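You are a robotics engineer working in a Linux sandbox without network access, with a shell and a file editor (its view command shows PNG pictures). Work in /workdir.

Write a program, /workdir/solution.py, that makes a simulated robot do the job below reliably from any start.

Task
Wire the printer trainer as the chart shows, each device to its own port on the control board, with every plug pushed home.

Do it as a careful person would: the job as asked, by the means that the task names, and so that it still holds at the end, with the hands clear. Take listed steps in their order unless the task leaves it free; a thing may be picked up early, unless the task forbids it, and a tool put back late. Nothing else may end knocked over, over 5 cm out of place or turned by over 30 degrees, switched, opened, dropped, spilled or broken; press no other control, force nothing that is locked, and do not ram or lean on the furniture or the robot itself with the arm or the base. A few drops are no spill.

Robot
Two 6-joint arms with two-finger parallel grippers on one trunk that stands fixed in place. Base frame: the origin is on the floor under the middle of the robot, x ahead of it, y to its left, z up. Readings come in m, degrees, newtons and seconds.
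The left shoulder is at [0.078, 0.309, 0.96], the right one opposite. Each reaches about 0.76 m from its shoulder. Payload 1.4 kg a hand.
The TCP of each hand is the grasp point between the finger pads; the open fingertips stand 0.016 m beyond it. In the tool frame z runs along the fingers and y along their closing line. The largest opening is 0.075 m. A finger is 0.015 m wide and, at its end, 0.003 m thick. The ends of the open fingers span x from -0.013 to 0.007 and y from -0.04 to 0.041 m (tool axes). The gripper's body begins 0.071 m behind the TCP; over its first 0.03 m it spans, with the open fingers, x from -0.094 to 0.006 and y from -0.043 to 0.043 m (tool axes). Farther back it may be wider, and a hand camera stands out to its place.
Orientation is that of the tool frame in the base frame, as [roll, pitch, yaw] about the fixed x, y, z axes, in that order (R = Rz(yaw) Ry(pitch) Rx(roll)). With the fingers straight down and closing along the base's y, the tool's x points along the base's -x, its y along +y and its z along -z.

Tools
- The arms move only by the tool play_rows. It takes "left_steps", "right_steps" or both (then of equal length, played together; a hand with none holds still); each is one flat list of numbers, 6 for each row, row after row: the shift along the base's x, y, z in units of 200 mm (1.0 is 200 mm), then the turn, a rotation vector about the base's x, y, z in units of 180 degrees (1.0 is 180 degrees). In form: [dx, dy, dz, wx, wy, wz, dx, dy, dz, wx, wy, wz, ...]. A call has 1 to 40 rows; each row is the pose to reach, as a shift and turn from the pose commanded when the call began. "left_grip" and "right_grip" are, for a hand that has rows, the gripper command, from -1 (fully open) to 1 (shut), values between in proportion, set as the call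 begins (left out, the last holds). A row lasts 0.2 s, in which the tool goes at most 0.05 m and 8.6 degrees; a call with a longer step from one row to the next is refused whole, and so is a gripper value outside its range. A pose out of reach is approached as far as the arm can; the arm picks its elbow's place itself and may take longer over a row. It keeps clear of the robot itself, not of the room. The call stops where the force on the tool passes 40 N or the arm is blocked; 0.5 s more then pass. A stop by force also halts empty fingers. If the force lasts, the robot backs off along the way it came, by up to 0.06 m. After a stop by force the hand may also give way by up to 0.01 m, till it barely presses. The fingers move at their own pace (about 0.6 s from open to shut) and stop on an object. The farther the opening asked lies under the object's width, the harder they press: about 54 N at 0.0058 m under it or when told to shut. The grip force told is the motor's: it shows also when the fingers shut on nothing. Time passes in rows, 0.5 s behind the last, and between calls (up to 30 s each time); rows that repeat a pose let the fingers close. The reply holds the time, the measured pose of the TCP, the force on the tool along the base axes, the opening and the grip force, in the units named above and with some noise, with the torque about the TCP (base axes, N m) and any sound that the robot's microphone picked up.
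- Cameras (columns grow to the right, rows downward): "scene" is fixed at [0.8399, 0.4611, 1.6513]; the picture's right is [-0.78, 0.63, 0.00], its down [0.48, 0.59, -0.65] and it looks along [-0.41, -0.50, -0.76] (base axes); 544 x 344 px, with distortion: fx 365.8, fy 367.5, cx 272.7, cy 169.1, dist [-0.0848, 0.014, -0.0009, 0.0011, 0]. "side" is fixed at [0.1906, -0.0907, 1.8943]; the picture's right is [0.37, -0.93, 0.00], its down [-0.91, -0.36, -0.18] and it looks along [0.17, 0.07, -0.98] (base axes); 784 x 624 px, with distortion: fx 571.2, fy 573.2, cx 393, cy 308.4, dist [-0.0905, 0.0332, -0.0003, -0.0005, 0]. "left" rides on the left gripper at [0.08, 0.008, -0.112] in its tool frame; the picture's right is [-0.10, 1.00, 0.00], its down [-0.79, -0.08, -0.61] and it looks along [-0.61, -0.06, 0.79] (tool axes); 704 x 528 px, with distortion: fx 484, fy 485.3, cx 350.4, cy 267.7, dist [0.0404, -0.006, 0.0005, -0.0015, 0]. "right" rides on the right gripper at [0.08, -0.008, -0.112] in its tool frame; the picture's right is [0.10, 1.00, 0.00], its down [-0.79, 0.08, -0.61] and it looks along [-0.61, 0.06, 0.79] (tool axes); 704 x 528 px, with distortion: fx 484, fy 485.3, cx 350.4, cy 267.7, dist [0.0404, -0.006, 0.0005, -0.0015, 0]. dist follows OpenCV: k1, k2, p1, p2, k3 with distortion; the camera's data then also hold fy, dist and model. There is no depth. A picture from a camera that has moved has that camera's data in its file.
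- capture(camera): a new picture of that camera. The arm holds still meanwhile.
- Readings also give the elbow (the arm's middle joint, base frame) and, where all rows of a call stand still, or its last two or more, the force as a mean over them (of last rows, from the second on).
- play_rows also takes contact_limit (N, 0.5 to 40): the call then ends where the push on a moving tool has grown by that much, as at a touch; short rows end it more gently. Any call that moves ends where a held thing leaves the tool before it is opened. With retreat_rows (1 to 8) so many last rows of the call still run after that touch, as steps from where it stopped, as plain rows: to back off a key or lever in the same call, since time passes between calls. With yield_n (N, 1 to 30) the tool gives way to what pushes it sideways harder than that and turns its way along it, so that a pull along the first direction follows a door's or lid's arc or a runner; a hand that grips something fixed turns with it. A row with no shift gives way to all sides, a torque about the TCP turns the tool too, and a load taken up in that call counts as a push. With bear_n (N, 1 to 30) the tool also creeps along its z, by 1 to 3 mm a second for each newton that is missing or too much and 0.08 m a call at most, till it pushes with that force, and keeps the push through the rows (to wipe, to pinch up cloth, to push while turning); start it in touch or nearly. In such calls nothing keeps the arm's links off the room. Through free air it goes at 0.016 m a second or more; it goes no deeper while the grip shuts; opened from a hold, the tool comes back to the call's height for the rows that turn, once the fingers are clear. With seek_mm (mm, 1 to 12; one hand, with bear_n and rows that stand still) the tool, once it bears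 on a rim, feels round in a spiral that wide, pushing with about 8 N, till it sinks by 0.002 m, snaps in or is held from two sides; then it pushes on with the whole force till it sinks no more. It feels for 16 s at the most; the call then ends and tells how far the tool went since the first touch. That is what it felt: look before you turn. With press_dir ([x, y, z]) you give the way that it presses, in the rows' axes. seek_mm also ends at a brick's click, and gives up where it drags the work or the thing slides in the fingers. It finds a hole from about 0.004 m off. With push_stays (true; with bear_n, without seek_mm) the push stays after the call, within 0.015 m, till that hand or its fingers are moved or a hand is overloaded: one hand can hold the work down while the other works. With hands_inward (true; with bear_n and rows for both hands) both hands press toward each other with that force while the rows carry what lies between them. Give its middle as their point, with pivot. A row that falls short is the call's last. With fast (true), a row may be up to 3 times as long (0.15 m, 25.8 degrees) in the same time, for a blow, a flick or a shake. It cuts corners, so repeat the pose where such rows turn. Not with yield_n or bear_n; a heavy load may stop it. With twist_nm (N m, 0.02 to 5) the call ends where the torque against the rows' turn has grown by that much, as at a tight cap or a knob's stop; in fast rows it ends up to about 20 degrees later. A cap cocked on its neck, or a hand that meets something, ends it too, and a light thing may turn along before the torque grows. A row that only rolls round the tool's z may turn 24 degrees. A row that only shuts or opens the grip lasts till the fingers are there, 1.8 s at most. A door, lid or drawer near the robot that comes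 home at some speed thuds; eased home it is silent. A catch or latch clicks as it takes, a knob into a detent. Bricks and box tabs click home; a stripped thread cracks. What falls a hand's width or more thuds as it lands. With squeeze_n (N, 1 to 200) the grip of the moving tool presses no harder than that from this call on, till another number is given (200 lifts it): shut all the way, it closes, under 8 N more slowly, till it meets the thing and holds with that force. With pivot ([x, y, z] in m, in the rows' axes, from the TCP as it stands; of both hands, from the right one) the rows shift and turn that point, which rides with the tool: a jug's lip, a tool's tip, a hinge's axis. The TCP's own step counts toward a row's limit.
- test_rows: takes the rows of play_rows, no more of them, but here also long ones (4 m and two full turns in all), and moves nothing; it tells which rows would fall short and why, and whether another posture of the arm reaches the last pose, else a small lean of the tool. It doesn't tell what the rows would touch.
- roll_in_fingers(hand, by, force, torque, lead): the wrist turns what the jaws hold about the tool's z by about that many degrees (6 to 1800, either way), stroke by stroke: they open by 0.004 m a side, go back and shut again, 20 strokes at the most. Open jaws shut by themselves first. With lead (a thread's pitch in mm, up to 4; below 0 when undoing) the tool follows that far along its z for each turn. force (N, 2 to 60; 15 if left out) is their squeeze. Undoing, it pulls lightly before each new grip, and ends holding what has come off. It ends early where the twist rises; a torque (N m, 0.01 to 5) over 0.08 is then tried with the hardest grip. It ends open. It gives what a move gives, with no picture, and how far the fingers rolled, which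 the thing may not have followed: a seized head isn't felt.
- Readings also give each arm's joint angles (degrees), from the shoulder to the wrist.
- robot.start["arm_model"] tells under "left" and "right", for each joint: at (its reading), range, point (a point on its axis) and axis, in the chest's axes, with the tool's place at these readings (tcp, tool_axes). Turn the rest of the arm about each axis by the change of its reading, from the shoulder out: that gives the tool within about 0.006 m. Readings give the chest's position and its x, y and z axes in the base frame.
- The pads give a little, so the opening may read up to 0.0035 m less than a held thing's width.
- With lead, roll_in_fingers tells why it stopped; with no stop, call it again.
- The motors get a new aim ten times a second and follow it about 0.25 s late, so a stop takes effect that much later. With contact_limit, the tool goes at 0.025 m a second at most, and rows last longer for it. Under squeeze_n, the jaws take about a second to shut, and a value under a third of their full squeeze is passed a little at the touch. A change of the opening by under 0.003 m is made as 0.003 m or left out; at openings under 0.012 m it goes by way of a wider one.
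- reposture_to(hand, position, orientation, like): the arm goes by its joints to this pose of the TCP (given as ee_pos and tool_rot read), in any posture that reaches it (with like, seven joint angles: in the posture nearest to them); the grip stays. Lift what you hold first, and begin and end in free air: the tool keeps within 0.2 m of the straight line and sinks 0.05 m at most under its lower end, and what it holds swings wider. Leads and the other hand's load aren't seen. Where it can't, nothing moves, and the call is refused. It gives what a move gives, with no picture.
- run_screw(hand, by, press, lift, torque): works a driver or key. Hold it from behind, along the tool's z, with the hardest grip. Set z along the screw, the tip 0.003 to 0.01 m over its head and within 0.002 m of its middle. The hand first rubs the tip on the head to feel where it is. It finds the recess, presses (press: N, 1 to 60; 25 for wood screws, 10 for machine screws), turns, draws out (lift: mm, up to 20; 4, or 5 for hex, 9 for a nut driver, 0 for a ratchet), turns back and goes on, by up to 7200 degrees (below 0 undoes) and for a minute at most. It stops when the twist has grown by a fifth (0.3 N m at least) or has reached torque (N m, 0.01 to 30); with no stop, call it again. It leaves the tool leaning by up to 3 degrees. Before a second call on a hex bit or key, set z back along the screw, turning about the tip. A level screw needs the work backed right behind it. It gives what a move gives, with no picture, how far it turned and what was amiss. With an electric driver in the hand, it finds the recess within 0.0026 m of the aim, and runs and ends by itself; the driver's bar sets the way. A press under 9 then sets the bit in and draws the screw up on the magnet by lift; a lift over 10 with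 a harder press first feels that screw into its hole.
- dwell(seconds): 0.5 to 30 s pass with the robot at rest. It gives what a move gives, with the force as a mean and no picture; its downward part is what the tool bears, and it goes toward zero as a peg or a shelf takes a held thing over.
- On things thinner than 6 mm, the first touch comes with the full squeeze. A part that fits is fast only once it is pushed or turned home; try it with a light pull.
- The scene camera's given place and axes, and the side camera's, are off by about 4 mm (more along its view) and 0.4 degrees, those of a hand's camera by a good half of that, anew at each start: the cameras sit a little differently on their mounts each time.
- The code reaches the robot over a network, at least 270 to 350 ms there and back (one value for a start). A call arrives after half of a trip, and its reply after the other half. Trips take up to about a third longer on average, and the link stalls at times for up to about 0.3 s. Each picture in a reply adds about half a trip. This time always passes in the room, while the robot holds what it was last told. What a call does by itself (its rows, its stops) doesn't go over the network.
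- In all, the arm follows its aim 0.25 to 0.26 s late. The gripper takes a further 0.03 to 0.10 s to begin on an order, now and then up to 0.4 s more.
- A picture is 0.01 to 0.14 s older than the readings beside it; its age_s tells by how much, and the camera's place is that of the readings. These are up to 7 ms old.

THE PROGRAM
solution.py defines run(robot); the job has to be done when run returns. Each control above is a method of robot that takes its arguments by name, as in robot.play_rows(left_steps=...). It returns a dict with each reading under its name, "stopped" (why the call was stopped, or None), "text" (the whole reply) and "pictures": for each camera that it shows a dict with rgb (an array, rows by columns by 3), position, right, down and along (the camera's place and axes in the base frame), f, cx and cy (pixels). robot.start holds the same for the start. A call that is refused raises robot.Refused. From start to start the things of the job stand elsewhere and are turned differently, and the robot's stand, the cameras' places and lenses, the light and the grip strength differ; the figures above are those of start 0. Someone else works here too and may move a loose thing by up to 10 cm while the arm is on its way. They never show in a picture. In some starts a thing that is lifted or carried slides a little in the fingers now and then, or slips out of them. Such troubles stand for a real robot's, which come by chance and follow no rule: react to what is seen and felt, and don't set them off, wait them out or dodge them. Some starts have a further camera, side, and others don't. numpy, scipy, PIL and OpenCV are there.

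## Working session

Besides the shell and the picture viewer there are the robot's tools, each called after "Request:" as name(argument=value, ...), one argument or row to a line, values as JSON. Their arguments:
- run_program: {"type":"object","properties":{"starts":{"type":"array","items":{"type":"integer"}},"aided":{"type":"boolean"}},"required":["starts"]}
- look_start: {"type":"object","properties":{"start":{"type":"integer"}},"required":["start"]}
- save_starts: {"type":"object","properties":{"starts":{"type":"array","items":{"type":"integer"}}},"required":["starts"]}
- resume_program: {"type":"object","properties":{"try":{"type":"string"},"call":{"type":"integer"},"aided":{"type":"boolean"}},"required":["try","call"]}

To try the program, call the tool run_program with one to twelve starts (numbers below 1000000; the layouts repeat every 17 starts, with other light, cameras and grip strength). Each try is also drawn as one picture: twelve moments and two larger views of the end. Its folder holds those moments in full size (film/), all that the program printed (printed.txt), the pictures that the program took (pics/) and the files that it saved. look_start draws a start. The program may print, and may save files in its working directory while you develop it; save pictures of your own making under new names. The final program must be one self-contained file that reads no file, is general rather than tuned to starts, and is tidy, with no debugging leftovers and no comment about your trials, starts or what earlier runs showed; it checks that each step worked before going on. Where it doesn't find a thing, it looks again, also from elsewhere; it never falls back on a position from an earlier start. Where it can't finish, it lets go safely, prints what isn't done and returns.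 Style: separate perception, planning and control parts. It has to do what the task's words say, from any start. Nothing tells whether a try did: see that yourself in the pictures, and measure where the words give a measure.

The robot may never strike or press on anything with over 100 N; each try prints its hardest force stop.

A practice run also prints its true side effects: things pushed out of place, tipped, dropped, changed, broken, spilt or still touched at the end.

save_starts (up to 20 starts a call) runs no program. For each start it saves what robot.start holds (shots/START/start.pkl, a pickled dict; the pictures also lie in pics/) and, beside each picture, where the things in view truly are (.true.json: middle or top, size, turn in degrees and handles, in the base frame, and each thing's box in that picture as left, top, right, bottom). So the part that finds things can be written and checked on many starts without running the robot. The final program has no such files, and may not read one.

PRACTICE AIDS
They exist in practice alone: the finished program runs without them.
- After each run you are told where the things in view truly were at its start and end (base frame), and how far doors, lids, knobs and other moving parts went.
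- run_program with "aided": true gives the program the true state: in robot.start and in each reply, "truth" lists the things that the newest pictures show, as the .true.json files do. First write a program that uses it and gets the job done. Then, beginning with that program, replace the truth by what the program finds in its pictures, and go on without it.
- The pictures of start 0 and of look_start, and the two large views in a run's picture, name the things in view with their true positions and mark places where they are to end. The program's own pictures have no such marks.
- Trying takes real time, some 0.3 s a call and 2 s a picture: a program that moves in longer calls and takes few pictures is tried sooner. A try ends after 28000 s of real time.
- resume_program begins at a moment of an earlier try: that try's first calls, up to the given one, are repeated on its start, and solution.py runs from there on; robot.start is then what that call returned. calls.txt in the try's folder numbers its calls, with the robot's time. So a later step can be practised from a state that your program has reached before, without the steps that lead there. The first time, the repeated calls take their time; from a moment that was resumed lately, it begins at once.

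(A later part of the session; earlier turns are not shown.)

```bash
cd /workdir && cat src/c_plugs.py src/d_cables.py
```

```text
# ---------------------------------------------------------------------------------------- colours

def plate_white(view):
    """Colour of the blank plate in this picture; None if too little of it shows."""
    blank = np.r_[grid(np.arange(-120, 0, 10), [-185, -170, -160, 160, 190], [12]),
                  grid([-24, -14], np.arange(-190, 191, 10), [12])] * MM
    pixels = view.project(blank)
    pixels = pixels[sample(view.clear, pixels) > 0.99]
    if len(pixels) < 12:
        return None
    colours = sample(view.rgb, pixels)
    return np.median(colours[colours[:, 0] >= np.median(colours[:, 0])], 0)


def colour_maps(view, white):
    """How far each pixel has the colour of each lead, or of a plug's nose (0 to 1)."""
    rgb = blurred(view.rgb, 0.7) / white.astype(np.float32)
    value = rgb.max(-1)
    around = cv2.blur(cv2.morphologyEx(value, cv2.MORPH_CLOSE, np.ones((61, 61), np.uint8)), (15, 15))
    red, green, blue = np.moveaxis(np.log(blurred(rgb, 0.6) + 0.03), -1, 0)
    tint = np.maximum(np.maximum(abs(red - green), abs(green - blue)), abs(red - blue))
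    maps = {'black': ramp(value / np.clip(around, 0.42, 0.72), 0.75, 0.45) * ramp(tint, 0.5, 0.25),
            'red': ramp(red - green, 0.25, 0.8) * ramp(blue - green, 0.35, 0.2) * ramp(green - blue, 0.7, 0.4),
            'yellow': ramp(green - blue, 0.3, 1.0) * ramp(red - green, 0.6, 0.4) * ramp(red - green, -0.2, -0.05),
            'blue': ramp(blue - red, 0.25, 0.8) * ramp(blue - green, 0.05, 0.25)}
    ground = cv2.medianBlur(np.clip(value[::2, ::2] * 128, 0, 255).astype(np.uint8), 41) / np.float32(128)
    ground = np.clip(cv2.resize(ground, value.shape[::-1]), 0.45, 0.8)
    maps['nose'] = (0.5 * ramp(value / ground, 0.6, 0.9) + 0.5 * ramp(value / ground, 1.0, 1.3)) * ramp(tint, 0.5, 0.3)
    return maps


class Evidence:
    """What a picture says for and against leads (-1 to 1), given the things that hide or resemble them."""

    def __init__(self, view, white, scene):
        self.view, self.eye = view, view.pose[:3, 3]
        self.colours = colour_maps(view, white)
        self.shading = blurred(view.rgb, 0.7) / white.astype(np.float32)
        self.shade = np.sqrt(blurred(self.shading.max(-1), 1.2))
        self.cover = np.full(view.clear.shape, 9.0, np.float32)  # distance of the nearest standing thing
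        beyond, on_plate = self.grounds(scene)
        self.alike = {colour: beyond.copy() for colour in COLOURS} | {'nose': beyond | on_plate}
        for solid, colour in scene.solids()[2:]:
            depths = (solid - self.eye) @ view.pose[:3, 2]
            if depths.min() > 0.01:
                mask = view.outline([solid], margin=3)
                self.cover[mask] = np.minimum(self.cover[mask], depths.mean())
                self.alike[colour or 'nose'] |= mask
        self.layers = {}

    def grounds(self, scene):
        """Masks of the pixels that show the chart or something off the table, and of those on the plate."""
        rows, columns = np.mgrid[2:self.cover.shape[0]:4, 2:self.cover.shape[1]:4]
        pixels = np.c_[columns.ravel(), rows.ravel()]

        def on(box, margin=0.0):
            spots = self.view.at_height(pixels, box[1, 2])[:, :2]
            return ((spots > box[0, :2] + margin) & (spots < box[1, :2] - margin)).all(1)

        beyond = ~on(TABLE, 3 * MM)
        if scene.chart is not None:
            eye, rays = carry(inv(scene.chart), [self.eye])[0], self.view.rays(pixels) @ scene.chart[:3, :3]
            reach = -eye[0] / rays[:, 0]
            hits = eye[1:] + reach[:, None] * rays[:, 1:] - [0, CHART_SIZE[1] / 2]
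            beyond |= (reach > 0) & (abs(hits) < CHART_SIZE / 2 + 5 * MM).all(1)
        return [cv2.resize(mask.reshape(rows.shape).astype(np.uint8), self.cover.shape[::-1]) > 0
                for mask in (beyond, on(PLATE) & ~on(BOARD))]

    def without(self, plugs):
        """The evidence that is left when these plugs are accounted for."""
        rest = copy.copy(self)
        solids = [np.r_[plug.solid(), carry(plug.frame, corners(*BOOT_BOX))] for plug in plugs if self.shows(plug.middle())]
        taken = self.view.outline(solids, margin=2)
        rest.alike, rest.layers = {colour: mask | taken for colour, mask in self.alike.items()}, {}
        return rest

    def votes(self, colour):
        return np.minimum(2 * self.colours[colour] - 1, np.where(self.alike[colour], 0.15, 1)) * self.view.clear

    def layer(self, colour, blur):
        """Votes for the colour, for a nose and for a boot, with the cover's distance."""
        if (colour, blur) not in self.layers:
            votes = blurred(np.dstack([self.votes(kind) for kind in (colour, 'nose', 'black')]), blur)
            self.layers[colour, blur] = np.dstack([votes, self.cover])
        return self.layers[colour, blur]

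    def steps(self, colour):
        """The shading, with how far an edge at each pixel counts for a plug of the colour."""
        if colour not in self.layers:
            weight = self.view.clear * np.where(self.alike[colour], np.float32(0.4), 1)
            self.layers[colour] = np.dstack([self.shading, weight])
        return self.layers[colour]

    def read(self, layer, local):
        """Votes at points of the camera's frame; none is against a point that may be hidden."""
        values = sample(layer, self.view.pixels(local))
        return np.maximum(values[..., :-1], np.where(local[..., 2:] > values[..., -1:], 0, -1))

    def local(self, points):
        return (points - self.eye) @ self.view.pose[:3, :3]

    def shows(self, points):
        return sample(self.view.clear, self.view.project(points)) > 0.5


def climb(score, spread, rounds=10, count=160, start=None):
    """The step that scores best, found by drawing ever closer round the best of random steps."""
    generator = np.random.default_rng(0)
    best = middle = np.zeros(len(spread)) if start is None else start
    scatter = np.diag(np.square(spread))
    for _ in range(rounds):
        steps = np.r_[[best, middle], generator.multivariate_normal(middle, scatter, count, method='cholesky')]
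        scores = score(steps)
        elite = steps[np.argsort(-scores)[:count // 8]]
        scatter = 0.25 * scatter + 0.75 * (elite - middle).T @ (elite - middle) / len(elite)
        best, middle = elite[0], elite.mean(0)
    return best, scores.max()


# ---------------------------------------------------------------------------------------- chart

def find_chart(sights):
    """The chart's frame by its three coloured bars; None if they do not show."""
    along = np.linspace(*CHART_BAR_ENDS + [3 * MM, -3 * MM], 12)
    ys = np.r_[along, CHART_BAR_ENDS + [-12 * MM, 12 * MM]]
    weights = np.r_[np.ones(12), -2, -2] / 12

    def score(places, blur):
        frames, total = chart_frame(places), 0
        for colour, height in CHART_BARS.items():
            points = carry(frames, grid([0], ys, [height]))
            votes = sum(sample(blurred(s.colours[colour] * s.view.clear, blur), s.view.project(points)) for s in sights)
            total = total + np.sqrt(np.maximum(votes @ weights, 0))
        return total

    seeds = grid(np.arange(0.1, 0.34, 5 * MM), np.arange(-0.16, 0.161, 0.02), np.arange(-24, 25, 3) * DEG)
    start = seeds[score(seeds, 3).argmax()]
    place, value = climb(lambda places: score(places, 1.5), [4 * MM, 12 * MM, 2 * DEG], 6, start=start)
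    return chart_frame(place) if value > 0.8 else None


# ---------------------------------------------------------------------------------------- plugs

def blocked(points, eyes, box):
    """Whether a box stands between points (n, m, 3) and their eyes (n, 3)."""
    inverse = 1 / (eyes[:, None] - points + np.float32(1e-9))
    one, other = (box[0] - points) * inverse, (box[1] - points) * inverse
    enter, leave = np.minimum(one, other), np.maximum(one, other)
    enter = np.maximum(np.maximum(enter[..., 0], enter[..., 1]), enter[..., 2])
    return np.minimum(np.minimum(leave[..., 0], leave[..., 1]), leave[..., 2]) > np.maximum(enter, 0)


class Block:
    """A rounded box with sample points on the three faces and nine edges that show from its upper corner."""
    CORNERS = np.array([[1, 1], [1, -1], [-1, 1]])  # the inner edge and the two of the outline

    def __init__(self, box, radius, count, hiders):
        self.middle, self.half, self.radius = box.mean(0), (box[1] - box[0]) / 2, radius
        self.hiders = [hider.astype(np.float32) for hider in hiders]
        cells = (np.arange(count) * 2 + 1) / count - 1
        self.faces = np.concatenate([np.roll(grid([1], cells, cells), a, 1) for a in range(3)]) * self.half
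        self.areas = 4 * self.half.prod() / self.half / count ** 2
        edges = np.array([[np.roll(grid(np.linspace(-0.8, 0.8, 5), [i], [j]), a, 1) for i, j in self.CORNERS] for a in range(3)])
        self.edges = edges * (self.half - radius)
        self.borders = (edges == 1).all(2)

    def turned(self, points, eyes):
        """The points mirrored to the side of each eye, and which of them nothing hides."""
        points = (self.middle + np.sign(eyes - self.middle)[:, None] * points).astype(np.float32)
        return points, ~np.any([blocked(points, eyes, hider) for hider in self.hiders], 0)

    def patches(self, eyes):
        """Points on the faces, with the area that each stands for as seen from the eye."""
        points, shown = self.turned(self.faces, eyes)
        sight = eyes - self.middle
        slant = np.maximum(abs(sight) - self.half, 0) / norm(sight, axis=1, keepdims=True)
        return points, shown * np.repeat(slant * self.areas, len(self.faces) // 3, 1)

    def outlines(self, eyes):
        """Points on the edges (eyes, direction, corner, along, 3), and which of them show."""
        sight = abs(eyes - self.middle)
        bulge = np.zeros((len(eyes), 3, 3, 1, 3))
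        for a in range(3):
            others = [(a + 1) % 3, (a + 2) % 3]
            bulge[:, a, :, 0][..., others] = unit(sight[:, others[::-1]])[:, None] * self.CORNERS
            bulge[:, a, 0, 0, others] = np.sqrt(0.5)
        points, shown = self.turned((self.edges + self.radius * bulge).reshape(len(eyes), -1, 3), eyes)
        facing = ((sight > self.half)[:, None, None] & self.borders).any(-1)
        return points.reshape(-1, 3, 3, 5, 3), shown.reshape(-1, 3, 3, 5) & facing[..., None]


class PlugModel:
    """Scores poses of a plug against pictures."""
    TRAIL = (np.outer([22, 25.5, 30, 36], [0, 0, -1]) * MM).astype(np.float32)  # boot and first stretch of cable
    TRAIL_AREAS = np.array([35, 30, 30, 20]) * MM ** 2
    FULL_AREA, FULL_LENGTH = 450 * MM ** 2, 100 * MM

    def __init__(self, colour):
        self.colour = colour
        body, nose = body_box(colour), nose_box(colour)
        self.body, self.nose = Block(body, 1.1 * MM, 4, [nose, BOOT_BOX]), Block(nose, 0.5 * MM, 3, [body])
        self.corners = np.r_[corners(*body), corners(*nose)]

    def areas(self, sight, local, eyes, distance):
        """Votes of the faces less their unevenness, weighted by the room that they take up in the picture."""
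        layer, total = sight.layer(self.colour, 2.0), 0
        for kind, block in enumerate((self.body, self.nose)):
            points, areas = block.patches(eyes)
            points = carry(local, points)
            shade = sample(sight.shade, sight.view.pixels(points)).reshape(len(eyes), 3, -1)
            weights = areas.reshape(shade.shape) + 1e-12
            uneven = abs(shade - np.average(shade, 2, weights)[..., None]).reshape(areas.shape)
            total = total + ((sight.read(layer, points)[..., kind] - ramp(uneven, 0.01, 0.1)) * areas).sum(1)
        trail = np.broadcast_to(self.TRAIL, (len(eyes), 4, 3))
        areas = self.TRAIL_AREAS * ~blocked(trail, eyes, self.nose.hiders[0]) * norm(unit(eyes)[:, :2], axis=1)[:, None]
        total = total + (sight.read(layer, carry(local, trail))[..., ::2].max(-1) * areas).sum(1)
        return total * (distance / norm(eyes - self.body.middle, axis=1)) ** 2 / self.FULL_AREA

    def edges(self, sight, local, eyes, masked):
        """Steps of brightness or colour across the edges."""
        total = 0
        for block in (self.body, self.nose):
            points, shown = block.outlines(eyes)
            if block is self.nose:
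                shown &= points[..., 2] > 0.9 * MM
            pixels = sight.view.pixels(carry(local, points.reshape(len(eyes), -1, 3))).reshape(-1, 3, 3, 5, 2)
            along = pixels[..., -1, :] - pixels[..., 0, :]
            across = unit(along)[..., None, ::-1] * np.float32([1, -1])
            one, other = (sample(sight.steps(self.colour), pixels + side * across) for side in (1, -1))
            step = norm(((one - other)[..., :3] * shown[..., None]).sum(-2), axis=-1) / np.maximum(shown.sum(-1), 1)
            weight = (shown * np.minimum(one[..., 3], other[..., 3]) if masked else shown).mean(-1)
            # An inner edge that falls together with the outline must not count twice.
            apart = abs(((pixels[:, :, 1:, 2] - pixels[:, :, :1, 2]) * across[:, :, :1, 0]).sum(-1))
            weight[:, :, 0] *= ramp(np.where(weight[:, :, 1:] > 0, apart, 9).min(-1), 2, 5)
            length = norm(along, axis=-1) * norm(eyes, axis=1)[:, None, None] / sight.view.lens[0, 0] / 0.7
            total = total + (np.log1p(step / 0.02) / 3.3 * weight * length).sum((1, 2))
        return total / self.FULL_LENGTH

    def score(self, frames, sights, around, edges=1.0, masked=True):
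        """Sum over the pictures, each good for about one, of poses near a point."""
        total = 0
        for sight in sights:
            local = (inv(sight.view.pose) @ frames).astype(np.float32)
            eyes = -(local[:, None, :3, 3] @ local[:, :3, :3])[:, 0]
            total = total + self.areas(sight, local, eyes, norm(sight.eye - around))
            if edges:
                total = total + edges * self.edges(sight, local, eyes, masked)
        return total / (1 + edges)


MODELS = {colour: PlugModel(colour) for colour in COLOURS}
PLUG_TURNS = np.concatenate([plug_turn(*grid(np.arange(count) / count * 2 * np.pi, [dip * DEG], np.arange(4) * np.pi / 4).T)
                             for dip, count in ((-65, 6), (-40, 12), (-18, 16), (0, 20), (18, 16), (40, 12), (62, 8), (85, 3))])


def resting(frames, model, relief):
    """Log prior of poses: a plug does not sink into things, and mostly lies flat on them."""
    heights = relief.clearance(carry(frames, model.corners))
    lowest, second_face = heights.min(1), np.sort(heights[:, :8], 1)[:, 3]
    return (-0.3 * ramp(-lowest, 0.5 * MM, 8 * MM) - 0.1 * ramp(lowest, 0.5 * MM, 6 * MM)
            - 0.05 * ramp(lowest, 0, 40 * MM) - 0.1 * ramp(second_face, 1 * MM, 6 * MM))


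def refine_plug(colour, frame, sights, relief, spread=(2 * MM, 9 * DEG), rounds=8):
    """The plug that fits best near a pose."""
    model, back = MODELS[colour], pose([0, 0, BODY_LENGTH / 2])
    middle = frame @ inv(back)

    def score(steps):
        frames = nudged(middle, steps) @ back
        return model.score(frames, sights, middle[:3, 3]) + resting(frames, model, relief)

    step, value = climb(score, np.repeat(spread, 3), rounds, 120)
    return Plug(colour, nudged(middle, step) @ back, value)


def fit_plug(colour, middle, sights, relief):
    """The plug that fits best with its body about a point, however it is turned."""
    model, back = MODELS[colour], pose([0, 0, BODY_LENGTH / 2])
    middles = pose(middle, PLUG_TURNS)
    scores = model.score(middles @ back, sights, middle, edges=0)
    middles = np.repeat(middles[np.argsort(-scores)[:150]], 8, 0)
    frames = nudged(middles, np.random.default_rng(0).normal(0, np.repeat([2.5 * MM, 6 * DEG], 3), (1200, 6))) @ back
    scores = model.score(frames, sights, middle, edges=0) + resting(frames, model, relief)
    fits = []
    for _ in range(4):
        best = frames[scores.argmax()]
        fits.append(refine_plug(colour, best, sights, relief, (1.5 * MM, 10 * DEG), 4))
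        scores = np.where(frames[:, :3, 2] @ best[:3, 2] > 0.8, -9, scores)
    best = max(fits, key=lambda plug: plug.quality).frame
    return max((refine_plug(colour, best @ pose(turn=about(2, roll)), sights, relief, (1.2 * MM, 8 * DEG), 6)
                for roll in (0, np.pi / 3, -np.pi / 3)), key=lambda plug: plug.quality)


def blob_votes(sight, colour, points):
    """Whether a patch of the colour, as thick as a plug's body, shows at each point."""
    thickness = [cv2.distanceTransform(((sight.colours[colour] > level) & sight.view.clear).astype(np.uint8), cv2.DIST_L2, 3)
                 for level in (0.55, 0.15)]
    local = sight.local(points)
    pixels = sight.view.pixels(local)
    values = sample(np.dstack(thickness + [sight.alike[colour], sight.cover]), pixels)
    radii = values[:, :2] * local[:, 2:] / sight.view.lens[0, 0]
    votes = ((2 * ramp(radii, 1.5 * MM, 6 * MM) - 1) * (radii < 16 * MM) - [0, 0.25]).max(1)
    return np.clip(votes, np.where(local[:, 2] > values[:, 3], 0, -1), 1 - 0.8 * values[:, 2]) * sample(sight.view.clear, pixels)


def find_plugs(colour, sights, points, relief, most):
    """Loose plugs of a colour with their bodies near some of the points, the surest first."""
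    prior = -0.25 * ramp(relief.clearance(points), 7 * MM, 30 * MM)
    plugs, votes = [], sum(blob_votes(sight, colour, points) for sight in sights)
    for _ in range(most + 3):
        best = (votes + prior).argmax()
        if (votes + prior)[best] < 0.6 or len(plugs) == most:
            break
        showing = [sight for sight in sights if sight.shows(points[best])]
        plug = fit_plug(colour, points[best], showing, relief)
        plug.total = (votes + prior)[best]; plug.views = len(showing)
        prior[norm(points - points[best], axis=1) < 10 * MM] = -9
        if plug.quality > 0.5 * len(showing) ** 0.8:
            plugs.append(plug)
            prior[norm(points - plug.middle(), axis=1) < 10 * MM] = -9
            sights = [sight.without([plug]) for sight in sights]
            votes = sum(blob_votes(sight, colour, points) for sight in sights)
    return plugs


def resting_places(relief, low, high, height):
    """Points between two corners of the table, up to a height over what is below them."""
    step = 4 * MM
    low, high = np.maximum(low[:2], TABLE[0, :2]), np.minimum(high[:2], TABLE[1, :2])
    points = grid(np.arange(low[0], high[0], step), np.arange(low[1], high[1], step), np.arange(6 * MM, 0.1, step))
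    return points[(relief.clearance(points) > 4 * MM) & (relief.clearance(points, 20 * MM) < height)]


def fit_hold(hold, sight, spread, doubt=lambda frames: 0):
    """How a plug sits in the fingers, given how it is expected to; also the quality of the fit.

    One picture tells little of the distance: doubt(frames) adds squared deviations from what else is known.
    """
    model, tool, spread = MODELS[hold.colour], sight.view.tool, np.array(spread)
    around = plug_middle(tool @ hold.frame())

    def score(steps):
        frames = tool @ hold.frame(steps)
        return model.score(frames, [sight], around, 2.5, masked=False) - (((steps / spread) ** 2).sum(1) + doubt(frames)) / 150

    seeds = np.random.default_rng(0).normal(0, spread, (2500, 4))
    scores, fits = score(seeds), []
    for _ in range(4):
        start = seeds[scores.argmax()]
        fits.append(climb(score, np.minimum(spread, [1.5 * MM, 0.5 * MM, 1.5 * MM, 5 * DEG]), 8, 100, start))
        scores[abs(seeds[:, 3] - start[3]) < spread[3] / 3] = -9
    step, quality = max(fits, key=lambda fit: fit[1])
    return hold.moved(step), quality


# ---------------------------------------------------------------------------------------- cables

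class Trail:
    """The likely courses of a cable from a plug's tail, followed step by step through the pictures."""
    STEP = 8 * MM

    def __init__(self, frame, colour, sights, relief, length, width=300):
        generator = np.random.default_rng(0)
        self.points, self.ways = [plug_tail(frame)[None]], [-frame[None, :3, 2]]
        self.scores, self.parents = [np.zeros(1)], [np.zeros(1, int)]
        for _ in range(round(length / self.STEP)):
            parents = np.resize(np.arange(len(self.points[-1])), 14 * width)
            bends = generator.normal(0, 0.22, (len(parents), 3))
            before = self.ways[-1][parents]
            ways = unit(before + np.cross(bends, before))
            both = self.points[-1][parents, None] + ways[:, None] * [[self.STEP / 2], [self.STEP]]
            votes = np.array([sight.read(sight.layer(colour, 2.0), sight.local(both))[..., 0].mean(1) for sight in sights])
            height = relief.clearance(both[:, 1])
            scores = (self.scores[-1][parents] + (0.25 * votes + 0.5 * np.minimum(votes, 0)).sum(0)
                      - 3 * (1 - (ways * before).sum(1)) - ramp(height, 0, -6 * MM) - 0.04 * ramp(height, 4 * MM, 10 * MM))
            order = np.argsort(-scores)
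            cells = np.c_[np.round(both[order, 1] / (3 * MM)), np.round(ways[order] * 2)] @ 512.0 ** np.arange(6)
            kept = order[np.sort(np.unique(cells, return_index=True)[1])[:width]]
            for history, new in zip((self.points, self.ways, self.scores, self.parents), (both[:, 1], ways, scores, parents)):
                history.append(new[kept])

    def course(self, step=-1, index=0):
        points = []
        for i in range(step % len(self.points), -1, -1):
            points.append(self.points[i][index])
            index = self.parents[i][index]
        return np.array(points[::-1])

    def joined(self, other):
        """The best course of a lead's length that runs from this plug to the other: its score and points."""
        best, course, count = -np.inf, None, round(CABLE_LENGTH / self.STEP)
        for i in range(2, len(self.points), 3):
            for j in range(max(count - i - 3, 0), min(count - i + 4, len(other.points))):
                apart = cdist(self.points[i], other.points[j], 'sqeuclidean') / (5 * MM) ** 2
                scores = (self.scores[i][:, None] + other.scores[j] - apart - 4 * (1 + self.ways[i] @ other.ways[j].T)
                          - 0.5 * (i + j - count) ** 2)
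                if scores.max() > best:
                    a, b = np.unravel_index(scores.argmax(), scores.shape)
                    best, course = scores.max(), np.r_[self.course(i, a), other.course(j, b)[-2::-1]]
        return best, course


def crowding(sights, points):
    """How surely a cable or plug is at each point (0 to 1): all the pictures that show the point must agree."""
    worst, count = np.ones(points.shape[:-1] + (len(COLOURS),)), 0
    for sight in sights:
        pixels = sight.view.project(points)
        shown = sample(sight.view.clear, pixels) > 0.5
        worst = np.minimum(worst, np.where(shown[..., None], sample(np.dstack([sight.colours[c] for c in COLOURS]), pixels), 1))
        count = count + shown
    return worst.max(-1) * np.minimum(count, 2) ** 2 / 4
```

```bash
cd /workdir && cat src/f_control.py dev/e13.py dev/dbg.py dev/load.py dev/mk2.sh
```

```text
# ======================================================================================= CONTROL

STIFFNESS = np.array([80, 80, 80, 10, 10, 10.0])  # N m / rad
FRICTION_LAG = np.array([0.35, 1.55, 0.9, 0.75, 0.95, 0.87]) * DEG
WRIST_LEVER = 0.22
FULL_OPENING = 75 * MM


class Setback(Exception):
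    """A step did not come off as planned."""


class Arm:
    """One arm, moved along joint paths with its friction and softness allowed for."""

    def __init__(self, robot, hand):
        self.robot, self.hand = robot, hand
        self.kinematics = Kinematics(robot.start, hand)
        self.heard = ''
        self.read(robot.start)
        self.command = self.q.copy()
        self.lag = np.array([-FRICTION_LAG, FRICTION_LAG])
        self.mount = inv(self.kinematics.forward(self.q)) @ View(robot.start['pictures'][hand]).pose
        self.calibration = None
        self.correction = np.zeros(6)

    def read(self, reply):
        turn = Rotation.from_euler('xyz', reply[self.hand + '_tool_rot'], degrees=True).as_matrix()
        joints = self.kinematics.posture(reply[self.hand + '_joint angles'])
        solved = self.kinematics.inverse(pose(reply[self.hand + '_ee_pos'], turn))
        self.q = (joints + solved) / 2 if abs(solved - joints).max() < 0.3 * DEG else joints
        self.gap = reply[self.hand + '_finger_gap']
        self.force = np.array(reply[self.hand + '_ft_force'])
        self.heard += str(reply.get('heard', ''))

    def driven(self):
        return np.clip((self.command - self.q) / (0.6 * FRICTION_LAG), -1, 1)

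    def tool(self):
        return nudged(self.calibration.tool(self.q, self.driven()), self.correction)

    def posture(self, tool):
        q = self.calibration.posture(nudged(tool, -self.correction), margin=0)
        if np.isnan(q).any():
            raise Setback('a pose is out of reach')
        return q

    def look(self, edges):
        reply = self.robot.capture(camera=self.hand)
        self.heard += str(reply.get('heard', ''))
        view = View(reply['pictures'][self.hand])
        self.q = self.kinematics.inverse(view.pose @ inv(self.mount))
        view.mask_hand(self.calibration.mount(), self.gap)
        view.registered = self.calibration.update(view, self.q, self.driven(), edges)
        view.tool = view.pose @ inv(self.calibration.mount())
        self.correction = offset(view.tool, self.calibration.tool(self.q, self.driven()))
        return view

    def play(self, commands, opening=None, hold=0, **options):
        """Sends joint commands as rows.  Tells whether all of them ran."""
        low, high = self.kinematics.limits
        rows = [self.command]
        for goal in np.clip(np.reshape(commands, (-1, 6)), low + 0.3 * DEG, high - 0.3 * DEG):
            step = offset(*self.kinematics.forward(np.array([goal, rows[-1]])))
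            count = 1 + int(max(norm(step[:3]) / 0.046, norm(step[3:]) / 0.14, abs(goal - rows[-1]).max() / 0.2))
            rows += list(np.linspace(rows[-1], goal, count + 1)[1:])
        rows = np.array(rows[1:] + rows[-1:] * hold)
        if opening is not None:
            options[self.hand + '_grip'] = float(np.clip(1 - 2 * opening / FULL_OPENING, -1, 1))
        for part in np.array_split(rows, (len(rows) - 1) // 40 + 1):
            steps = offset(self.kinematics.forward(part), self.kinematics.forward(self.command))
            options[self.hand + '_steps'] = (steps / np.repeat([0.2, np.pi], 3)).ravel().tolist()
            reply = self.robot.play_rows(**options)
            self.read(reply)
            self.command = part[-1]
            if reply['stopped'] or any('out of reach' in key for key in reply):
                self.command = self.q.copy()
                return False
        return True

    def with_lag(self, path):
        """Commands that lead each joint by its friction, and the way each joint ends up moving."""
        commands, at, way = [], self.q, np.zeros(6)
        for q in path:
            moves = abs(q - at) > 0.12 * DEG
            way, at = np.where(moves, np.sign(q - at), way), np.where(moves, q, at)
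            commands.append(at + np.where(way > 0, self.lag[1], self.lag[0]) * abs(way))
        return np.array(commands), way

    def follow(self, path, hold=2, **options):
        """Moves along joint postures through free air, and notes the lag that each joint showed."""
        start = self.q
        commands, way = self.with_lag(path)
        done = self.play(commands, hold=hold, **options)
        lag = self.command - self.q
        for j in np.flatnonzero(done & (way * (self.q - start) > 0.4 * DEG)):
            self.lag[int(way[j] > 0), j] = way[j] * np.clip(way[j] * lag[j], 0.4 * FRICTION_LAG[j], 1.8 * FRICTION_LAG[j])
        return done

    def line(self, goal, step=8 * MM, **options):
        """Moves the tool straight to a pose, by this much a row."""
        start = self.tool()
        change = offset(goal, start)
        count = 1 + int(max(norm(change[:3]) / step, norm(change[3:]) / (6 * step)))
        return self.follow(self.posture(nudged(start, np.outer(np.arange(1, count + 1) / count, change))), **options)

    def relax(self):
        """Takes the lead out of the command, so that no joint creeps on."""
        self.play(self.q + 0.3 * np.clip(self.command - self.q, -FRICTION_LAG, FRICTION_LAG))

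    def landing(self, point, place):
        """Turns of the shoulder and the two wrist joints that bring a point of the tool to a place."""
        q = self.q.copy()
        for _ in range(3):
            at = carry(nudged(self.calibration.tool(q, self.driven()), self.correction), [point])[0]
            q[[1, 3, 4]] += np.linalg.solve(self.kinematics.jacobian(q, point)[:3, [1, 3, 4]], place - at)
        return q - self.q

    def line_up(self, point, place, tolerance=0.4 * MM, tries=5):
        """Trims the wrist until a dip of the shoulder alone lands a point of the tool on a place.

        The big joints stick and jump by millimetres; the wrist's short levers make finer steps.
        """
        for _ in range(tries):
            change = self.landing(point, place) * [0, 0, 0, 1, 1, 0]
            change *= abs(change) * WRIST_LEVER > tolerance
            if not change.any():
                break
            way, goal = np.sign(change), self.q + change
            lead = np.where(way > 0, self.lag[1], self.lag[0]) * abs(way)
            rest = np.where(way != 0, goal + 0.4 * lead, self.command)
            self.play([np.where(way != 0, goal + lead, rest)] * 4 + [rest])
            print('      trim',change[3:5]/DEG,(self.q-goal)[3:5]/DEG,lead[3:5]/DEG)
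            for j in np.flatnonzero(way):
                self.lag[int(way[j] > 0), j] += 0.6 * np.clip(goal[j] - self.q[j], -0.3 * DEG, 0.3 * DEG)

    def jaws(self, opening, squeeze=200, hold=3):
        self.play([], opening=opening, hold=hold, squeeze_n=squeeze)

    def pressing(self, q, force, point):
        """The command that makes a point of the tool bear with a force when the arm stands at q."""
        return q + np.asarray(force) @ self.kinematics.jacobian(q, point)[:3] / STIFFNESS
def tplugs(robot,B):
    out=[]
    for t in robot.truth:
        if 'plug' in t['name']:
            out.append((t['name'].split()[0],np.array(t['centre'])-B,t['yaw'],t['tilt'],t['foot_top_z']))
    return out
def run(robot):
    sys.stdout=open('out.txt','w',buffering=1); robot=Count(robot); log=[]
    socks=[s for c in make_connections() for s in c]; edges=TrainerEdges(socks); S={s.name:s for s in socks}
    B=find_trainer([View(p) for p in robot.start['pictures'].values()])
    Bt=np.array([t['centre'] for t in robot.start['truth'] if 'trainer' in t['name']][0]) if any('trainer' in t['name'] for t in robot.start['truth']) else None
    Bt=np.array([round((B[0,3]-0.01)/0.05)*0.05+0.01,round((B[1,3]-0.01)/0.05)*0.05+0.01,0.74]); print(Bt)
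    a=Arm(robot,'right'); a.calibration=Calibration(a.kinematics,B,a.mount); s=-1
    def go(q,**k):
        a.correction*=0; a.follow(np.linspace(a.q,q,int(abs(q-a.q).max()/0.12)+2)[1:],**k)
    def look(tag=''):
        v=a.look(edges); log.append((tag,slim(v),robot.truth,a.calibration.mount(),a.gap)); return v
    def aim(target,dist,head,lean):
        g=grid(np.arange(-40,41,10),np.arange(-20,41,10),[-20,0,20],[-0.04,0,0.04,0.08]); R=hand_turn((head+g[:,0])*DEG,(lean+g[:,1])*DEG,g[:,2]*DEG)
        M=a.calibration.mount(); d=M[:3,:3]@unit(np.array([0,-0.3,1])); T=pose(target-(dist+g[:,3:4])*(R@d)-R@M[:3,3],R)
        q=a.calibration.posture(T); c=np.where(np.isnan(q[:,0])|(T[:,2,3]<0.1)|(T[:,0,3]>0.15)|(T[:,1,3]<-0.38),1e9,abs(g[:,0])/2+abs(g[:,1])+abs(g[:,2])*1.5+abs(g[:,3])*200)
        go(q[c.argmin()]); v=look(); print('view',v.registered,v.share,a.correction*1e3)
    def near(p): return min(tplugs(robot,Bt),key=lambda t:norm(t[1]-p))
    def rep(tag,T=None):
        e=offset(a.tool(),T) if T is not None else np.zeros(6)
        print(tag,robot.n,'t',robot.t,'err',e[:3]*1e3,e[3:]/DEG,'gap',a.gap,'F',a.force,a.heard); a.heard=''
    def at(p,R): return pose(np.array(p)-R@PINCH,R)
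    def show(tag):
        robot.capture(camera='side'); print('SIDE',robot.n,tag,[(np.round(t[1]*1e3).tolist(),t[2],t[3]) for t in tplugs(robot,Bt) if t[0]=='black' and not any(norm(t[1]-u[1])<0.002 for u in first)])
    def pick(p):
        _,c,yaw,tilt,_=near(p); R=lying((yaw+90)*DEG); P=pose(c+R[:,2]*0.0095,R)
        H=pose(PINCH,about(1,75*DEG))@pose([-0.001,0,0.013]); T=P@inv(H)
        a.line(shifted(a.tool(),[0,0,max(0,0.15-a.tool()[2,3])]),step=0.02,hold=0); go(a.posture(shifted(T,[0,0,0.09])),opening=0.032,hold=0); a.line(shifted(T,[0,0,0.03])); look('hover'); rep('hover',shifted(T,[0,0,0.03]))
        a.line(shifted(T,[0,0,-0.002]),step=0.005); rep('down',T); a.relax()
        a.jaws(0,20,6); rep('shut',T); a.line(shifted(T,[0,0,0.05])); look('lifted'); inhand()
    def inhand():
        T=a.tool(); _,c,yaw,tilt,_=near(T[:3,3]); loc=(inv(T)@np.r_[c,1])[:3]
        n=about(2,yaw*DEG)@np.array([0,np.sin(tilt*DEG),np.cos(tilt*DEG)])
        cands=[T[:3,:3].T@(n*[u,u,-1]*[1,1,1 if n[2]>=0 else -1]) for u in (1,-1)]
        print('   in hand',loc*1e3,yaw,tilt,[np.arctan2(m[0],m[2])/DEG for m in cands]); return loc,tilt
    def pivot():
        R=hand_turn(-90*DEG,-35*DEG); W=np.array([-0.09,-0.2,0])
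        a.line(at(W+[0,-0.03,0.05],R),step=0.02,hold=0); T=at(W+[0,-0.025,0.023],R); a.line(T); rep('wall',T)
        a.jaws(0,1,4)
        a.line(at(W+[0,0.021,0.027],R),step=0.003); look('pushed'); loc,tilt=inhand(); th=35-tilt; print('pinch',(a.tool()@np.r_[PINCH,1])[:3]*1e3)
        a.line(at(W+[0,-0.008,0.03],R),hold=0); a.jaws(0,200); a.line(at(W+[0,-0.01,0.08],R)); look('pivoted'); loc,tilt=inhand()
        return pose(loc*[1,0,1],about(1,(35-tilt)*DEG))@pose([0,0,0.0095])
    def put(H,seat,tries=5,e=np.zeros(3)):
        for k in range(tries):
            T=seat@inv(H); tip=(H@[0,0,0.008,1])[:3]
            a.line(shifted(T,[0,0,0.03]),hold=0); Th=shifted(T,[0,0,0.014]); a.line(Th,step=0.005); a.relax(); look('over'); rep(' over',Th)
            c=near(T[:3,3])[1]; H=pose((inv(a.tool())@np.r_[c,1])[:3]+H[:3,2]*0.0095,H[:3,:3]) if k==0 and not e.any() else H; tip=(H@[0,0,0.008,1])[:3]
            m=seat[:3,3]+e; a.line_up(tip,m); d=a.landing(tip,m); print('   left',d/DEG)
            c=a.command.copy(); q=a.q+d*[0,1,0,0,0,0]; c[1]=q[1]+a.lag[1,1]+0.4*DEG
            a.play(np.linspace(a.command,c,4)[1:],hold=2); print('   touch',(carry(a.tool(),[tip])[0]-m)*1e3,(near(m)[1]-seat[:3,3])*1e3,a.force)
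            q=a.q.copy(); a.play([a.pressing(q,[0,0,-F],tip) for F in (6,9,12,15,18,20,22,24,26,28)],hold=1); print('   push',(carry(a.tool(),[tip])[0]-m)*1e3,a.force)
            look('pushed'); ok='snap' in a.heard; a.heard=''; err=near(m)[1]-seat[:3,3]; print('   OK' if ok else '   MISS',err*1e3); a.play(a.q,hold=1)
            if ok: return inv(a.tool())@seat
            H=H@pose(seat[:3,:3].T@((err-e)*[1,1,0]))
    def pull(H):
        tip=(H@[0,0,0.008,1])[:3]; q=a.q.copy()
        for F in (10,16,20,24,28,32):
            a.play(a.pressing(q,[0,0,F],tip),hold=1)
            if 'pop' in a.heard: a.heard=''; return True
    try:
        first=tplugs(type('o',(),{'truth':robot.start['truth']}),Bt)
        a.play([],opening=0.0,hold=1)
        for t,d,head,lean in [((-0.04,s*0.06,0.02),0.33,0,0),((-0.04,s*0.1,0.02),0.28,-s*80,-10),((-0.02,s*0.14,0.02),0.27,-s*80,20),((-0.04,s*0.1,0.02),0.28,s*80,0)]:
            aim(np.array(t),d,head,lean)
        right=sorted([t[1] for t in first if t[0]=='black' and t[1][1]<0],key=lambda c:c[0]); robot.truth=robot.start['truth']
        key=(int(round(Bt[0]*100)),int(round(Bt[1]*100)))
        plan={(51,-19):[(1,'Y MOTOR',-90,[0,0,1]),(2,'port E',-90,[0,-1,0.3])],(46,-24):[(1,'Y MOTOR',-90,'key'),(2,'port E',90,[0,0,1])],(41,-24):[(0,'port E',-90,[0,0,1]),(2,'Y MOTOR',-90,[0,-1,0.3])],
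              (41,-19):[(1,'port E',90,[-1,0,0.3]),(2,'Y MOTOR',-90,[-1,0,0.3])],(46,-14):[(0,'port E',90,[0,0,1]),(2,'Y MOTOR',-90,[0,1,0.3])]}[key]
        for i,name,head,way in plan:
            robot.truth=robot.start['truth']; pick(right[i]); H=pivot(); m=S[name].mouth
            for head in ([head] if way!='key' else [head,-head]):
                seat=pose(m,hand_turn(head*DEG,0)); go(a.posture(shifted(seat@inv(H),[0,0,0.07])))
                H2=put(H,seat)
                if way=='key' and H2 is not None:
                    H=pose(H2[:3,3],H[:3,:3]); print('pull',pull(H))
                    if head==90:
                        for e in [(0,1,0),(0,-1,0),(1.5,0,0),(-1.5,0,0),(0,2,0),(0,-2,0),(0.01,0,0)]:
                            print('TRIAL',e); ok=put(H,seat,1,np.array(e)*MM) is not None
                            if ok and e[0]!=0.01: pull(H)
                    else: a.line(shifted(a.tool(),[0,0,0.05]))
            if way=='key': way=[0,0,1]
            show('seated'); a.jaws(0.024); a.line(shifted(a.tool(),[0,0,0.035]),step=0.01,hold=0)
            for d in (0.12,0.09,0.06,0.03):
                try: a.line(shifted(a.tool(),unit(np.array(way,float))*d),step=0.015); break
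                except Setback: pass
            show('drawn'); a.jaws(0.05); go(a.q-[0,0.35,0,0,0,0]); a.jaws(0); aim(m*[1,1,0],0.36,0,0); show('released'); aim(m*[1,1,0],0.36,60,0)
    except Exception:
        import traceback; print(traceback.format_exc())
    finally:
        pickle.dump(log,open('log.pkl','wb'))
import sys,pickle,time
np.set_printoptions(precision=2,suppress=True,linewidth=200)
class Count:
    def __init__(s,robot,n=0): s._r=robot; s.n=n; s.start=robot.start; s.Refused=robot.Refused; s.t=0; s.truth=None
    def __getattr__(s,k):
        if k.startswith('__'): raise AttributeError(k)
        f=getattr(s._r,k)
        def g(**kw):
            r=f(**kw); s.n+=1; s.t=r.get('time_s',s.t); s.truth=r.get('truth',s.truth); s.last=r
            if r.get('stopped') or any('out of reach' in x for x in r): print('   >>',r.get('stopped'),[v for x,v in r.items() if 'out of reach' in x])
            return r
        return g
def slim(v):
    d={k:x for k,x in v.__dict__.items() if k!='maps'}; d['rgb']=cv2.imencode('.png',v.rgb)[1]; d['clear']=cv2.imencode('.png',v.clear.astype(np.uint8))[1]; return d
def fat(d):
    v=View.__new__(View); v.__dict__.update(d); v.rgb=cv2.imdecode(d['rgb'],1); v.clear=cv2.imdecode(d['clear'],0)>0
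    if 'distortion' in d:
        src=cv2.initUndistortRectifyMap(v.lens,v.distortion,None,v.lens,v.rgb.shape[1::-1],cv2.CV_32FC1)
        v.rgb=cv2.remap(v.rgb,*src,cv2.INTER_CUBIC,borderMode=cv2.BORDER_REPLICATE); v.clear=cv2.remap(v.clear.astype(np.uint8),*src,cv2.INTER_NEAREST,borderMode=cv2.BORDER_REPLICATE)>0; del v.distortion
    return v
import glob,pickle,sys,time
for f in sorted(glob.glob('/workdir/src/*.py'))+['/workdir/dev/dbg.py']: exec(compile(open(f).read(),f,'exec'))
CENTRES={0:(.51,-.19),1:(.51,.01),2:(.41,-.24),3:(.41,-.23),4:(.46,-.24),5:(.51,-.14),6:(.41,-.09),7:(.51,-.09),8:(.41,-.19),9:(.41,-.24),10:(.51,-.24),11:(.46,-.14),12:(.41,-.19),13:(.41,-.24),14:(.41,-.09),15:(.46,-.14),16:(.51,-.09)}
def survey(n):
    log=pickle.load(open(glob.glob('/workdir/runs/01[34]_start%d/log.pkl'%n)[0],'rb')); out=[]
    for e in log:
        if e[0]!='cal': v=fat(e[1]); v.hand=e[0]; v.truth=e[2]; out.append(v)
    return out
def save(name,rgb): cv2.imwrite(name,np.clip(rgb,0,255).astype(np.uint8)[...,::-1] if rgb.ndim==3 else np.clip(rgb,0,255).astype(np.uint8))
def whites(V):
    for h in ('left','right'):
        W=[plate_white(u) for u in V if getattr(u,'hand','right')==h]; W=[w for w in W if w is not None]
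        for u in V:
            if getattr(u,'hand','right')==h and W: u.white=np.median(W,0)
    return V
def true_plugs(truth,n):
    B=np.r_[CENTRES[n%17],.74]; out=[]
    for t in truth:
        if 'plug' in t['name']:
            R=plug_turn((t['yaw']+90)*DEG); c=np.array(t['centre'])-B
            out.append((t['name'].split()[0],pose(c+R[:,2]*0.0095,R),t['tilt']))
    return out
def draw(v,plugs,im=None,col=(0,255,0),k=1):
    im=np.clip(v.rgb/v.white*200,0,255).astype(np.uint8) if im is None else im
    for p in plugs:
        for box in (body_box(p.colour),nose_box(p.colour)):
            px=(v.project(carry(p.frame,corners(*box)))+.5)*k-.5
            if abs(px).max()>3000*k: continue
            for i in range(8):
                for b in (1,2,4):
                    if not i&b: cv2.line(im,tuple((px[i]*16).astype(int).tolist()),tuple((px[i|b]*16).astype(int).tolist()),col,1,cv2.LINE_AA,4)
    return im
def angles(F):
    z=F[:3,2]; d=np.arctan2(z[1],z[0]); dip=np.arcsin(-z[2]); M=plug_turn(d,dip).T@F[:3,:3]; return np.r_[d,dip,(np.arctan2(M[1,0],M[0,0])+np.pi/4)%np.pi-np.pi/4]/DEG
def survey2(n): return whites([fat(d) for d in pickle.load(open('/workdir/data/s%d.pkl'%n,'rb'))])
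def crops(views,plugs,at,size=0.04,px=200):
    out=[]
    for v in views:
        c=v.project(at[None])[0]; d=(at-v.pose[:3,3])@v.pose[:3,2]; k=px/(2*size*v.lens[0,0]/max(d,.05))
        u=View.__new__(View); u.__dict__.update(v.__dict__); u.lens=v.lens.copy(); u.lens[:2]*=k; u.lens[:2,2]+=px/2-c*k
        u.rgb=cv2.warpAffine(v.rgb,np.array([[k,0,px/2-c[0]*k],[0,k,px/2-c[1]*k]]),(px,px),flags=cv2.INTER_CUBIC)
        im=(255*np.clip(u.rgb/v.white*.8,0,1)**.7).astype(np.uint8); out.append(draw(u,plugs,im))
    return out
def sheet(name,rows):
    w=max(len(r) for r in rows); save(name,np.vstack([np.hstack(r+[r[0]*0]*(w-len(r))) for r in rows]))
cd /workdir; cat src/*.py dev/dbg.py "$@" > solution.py
```

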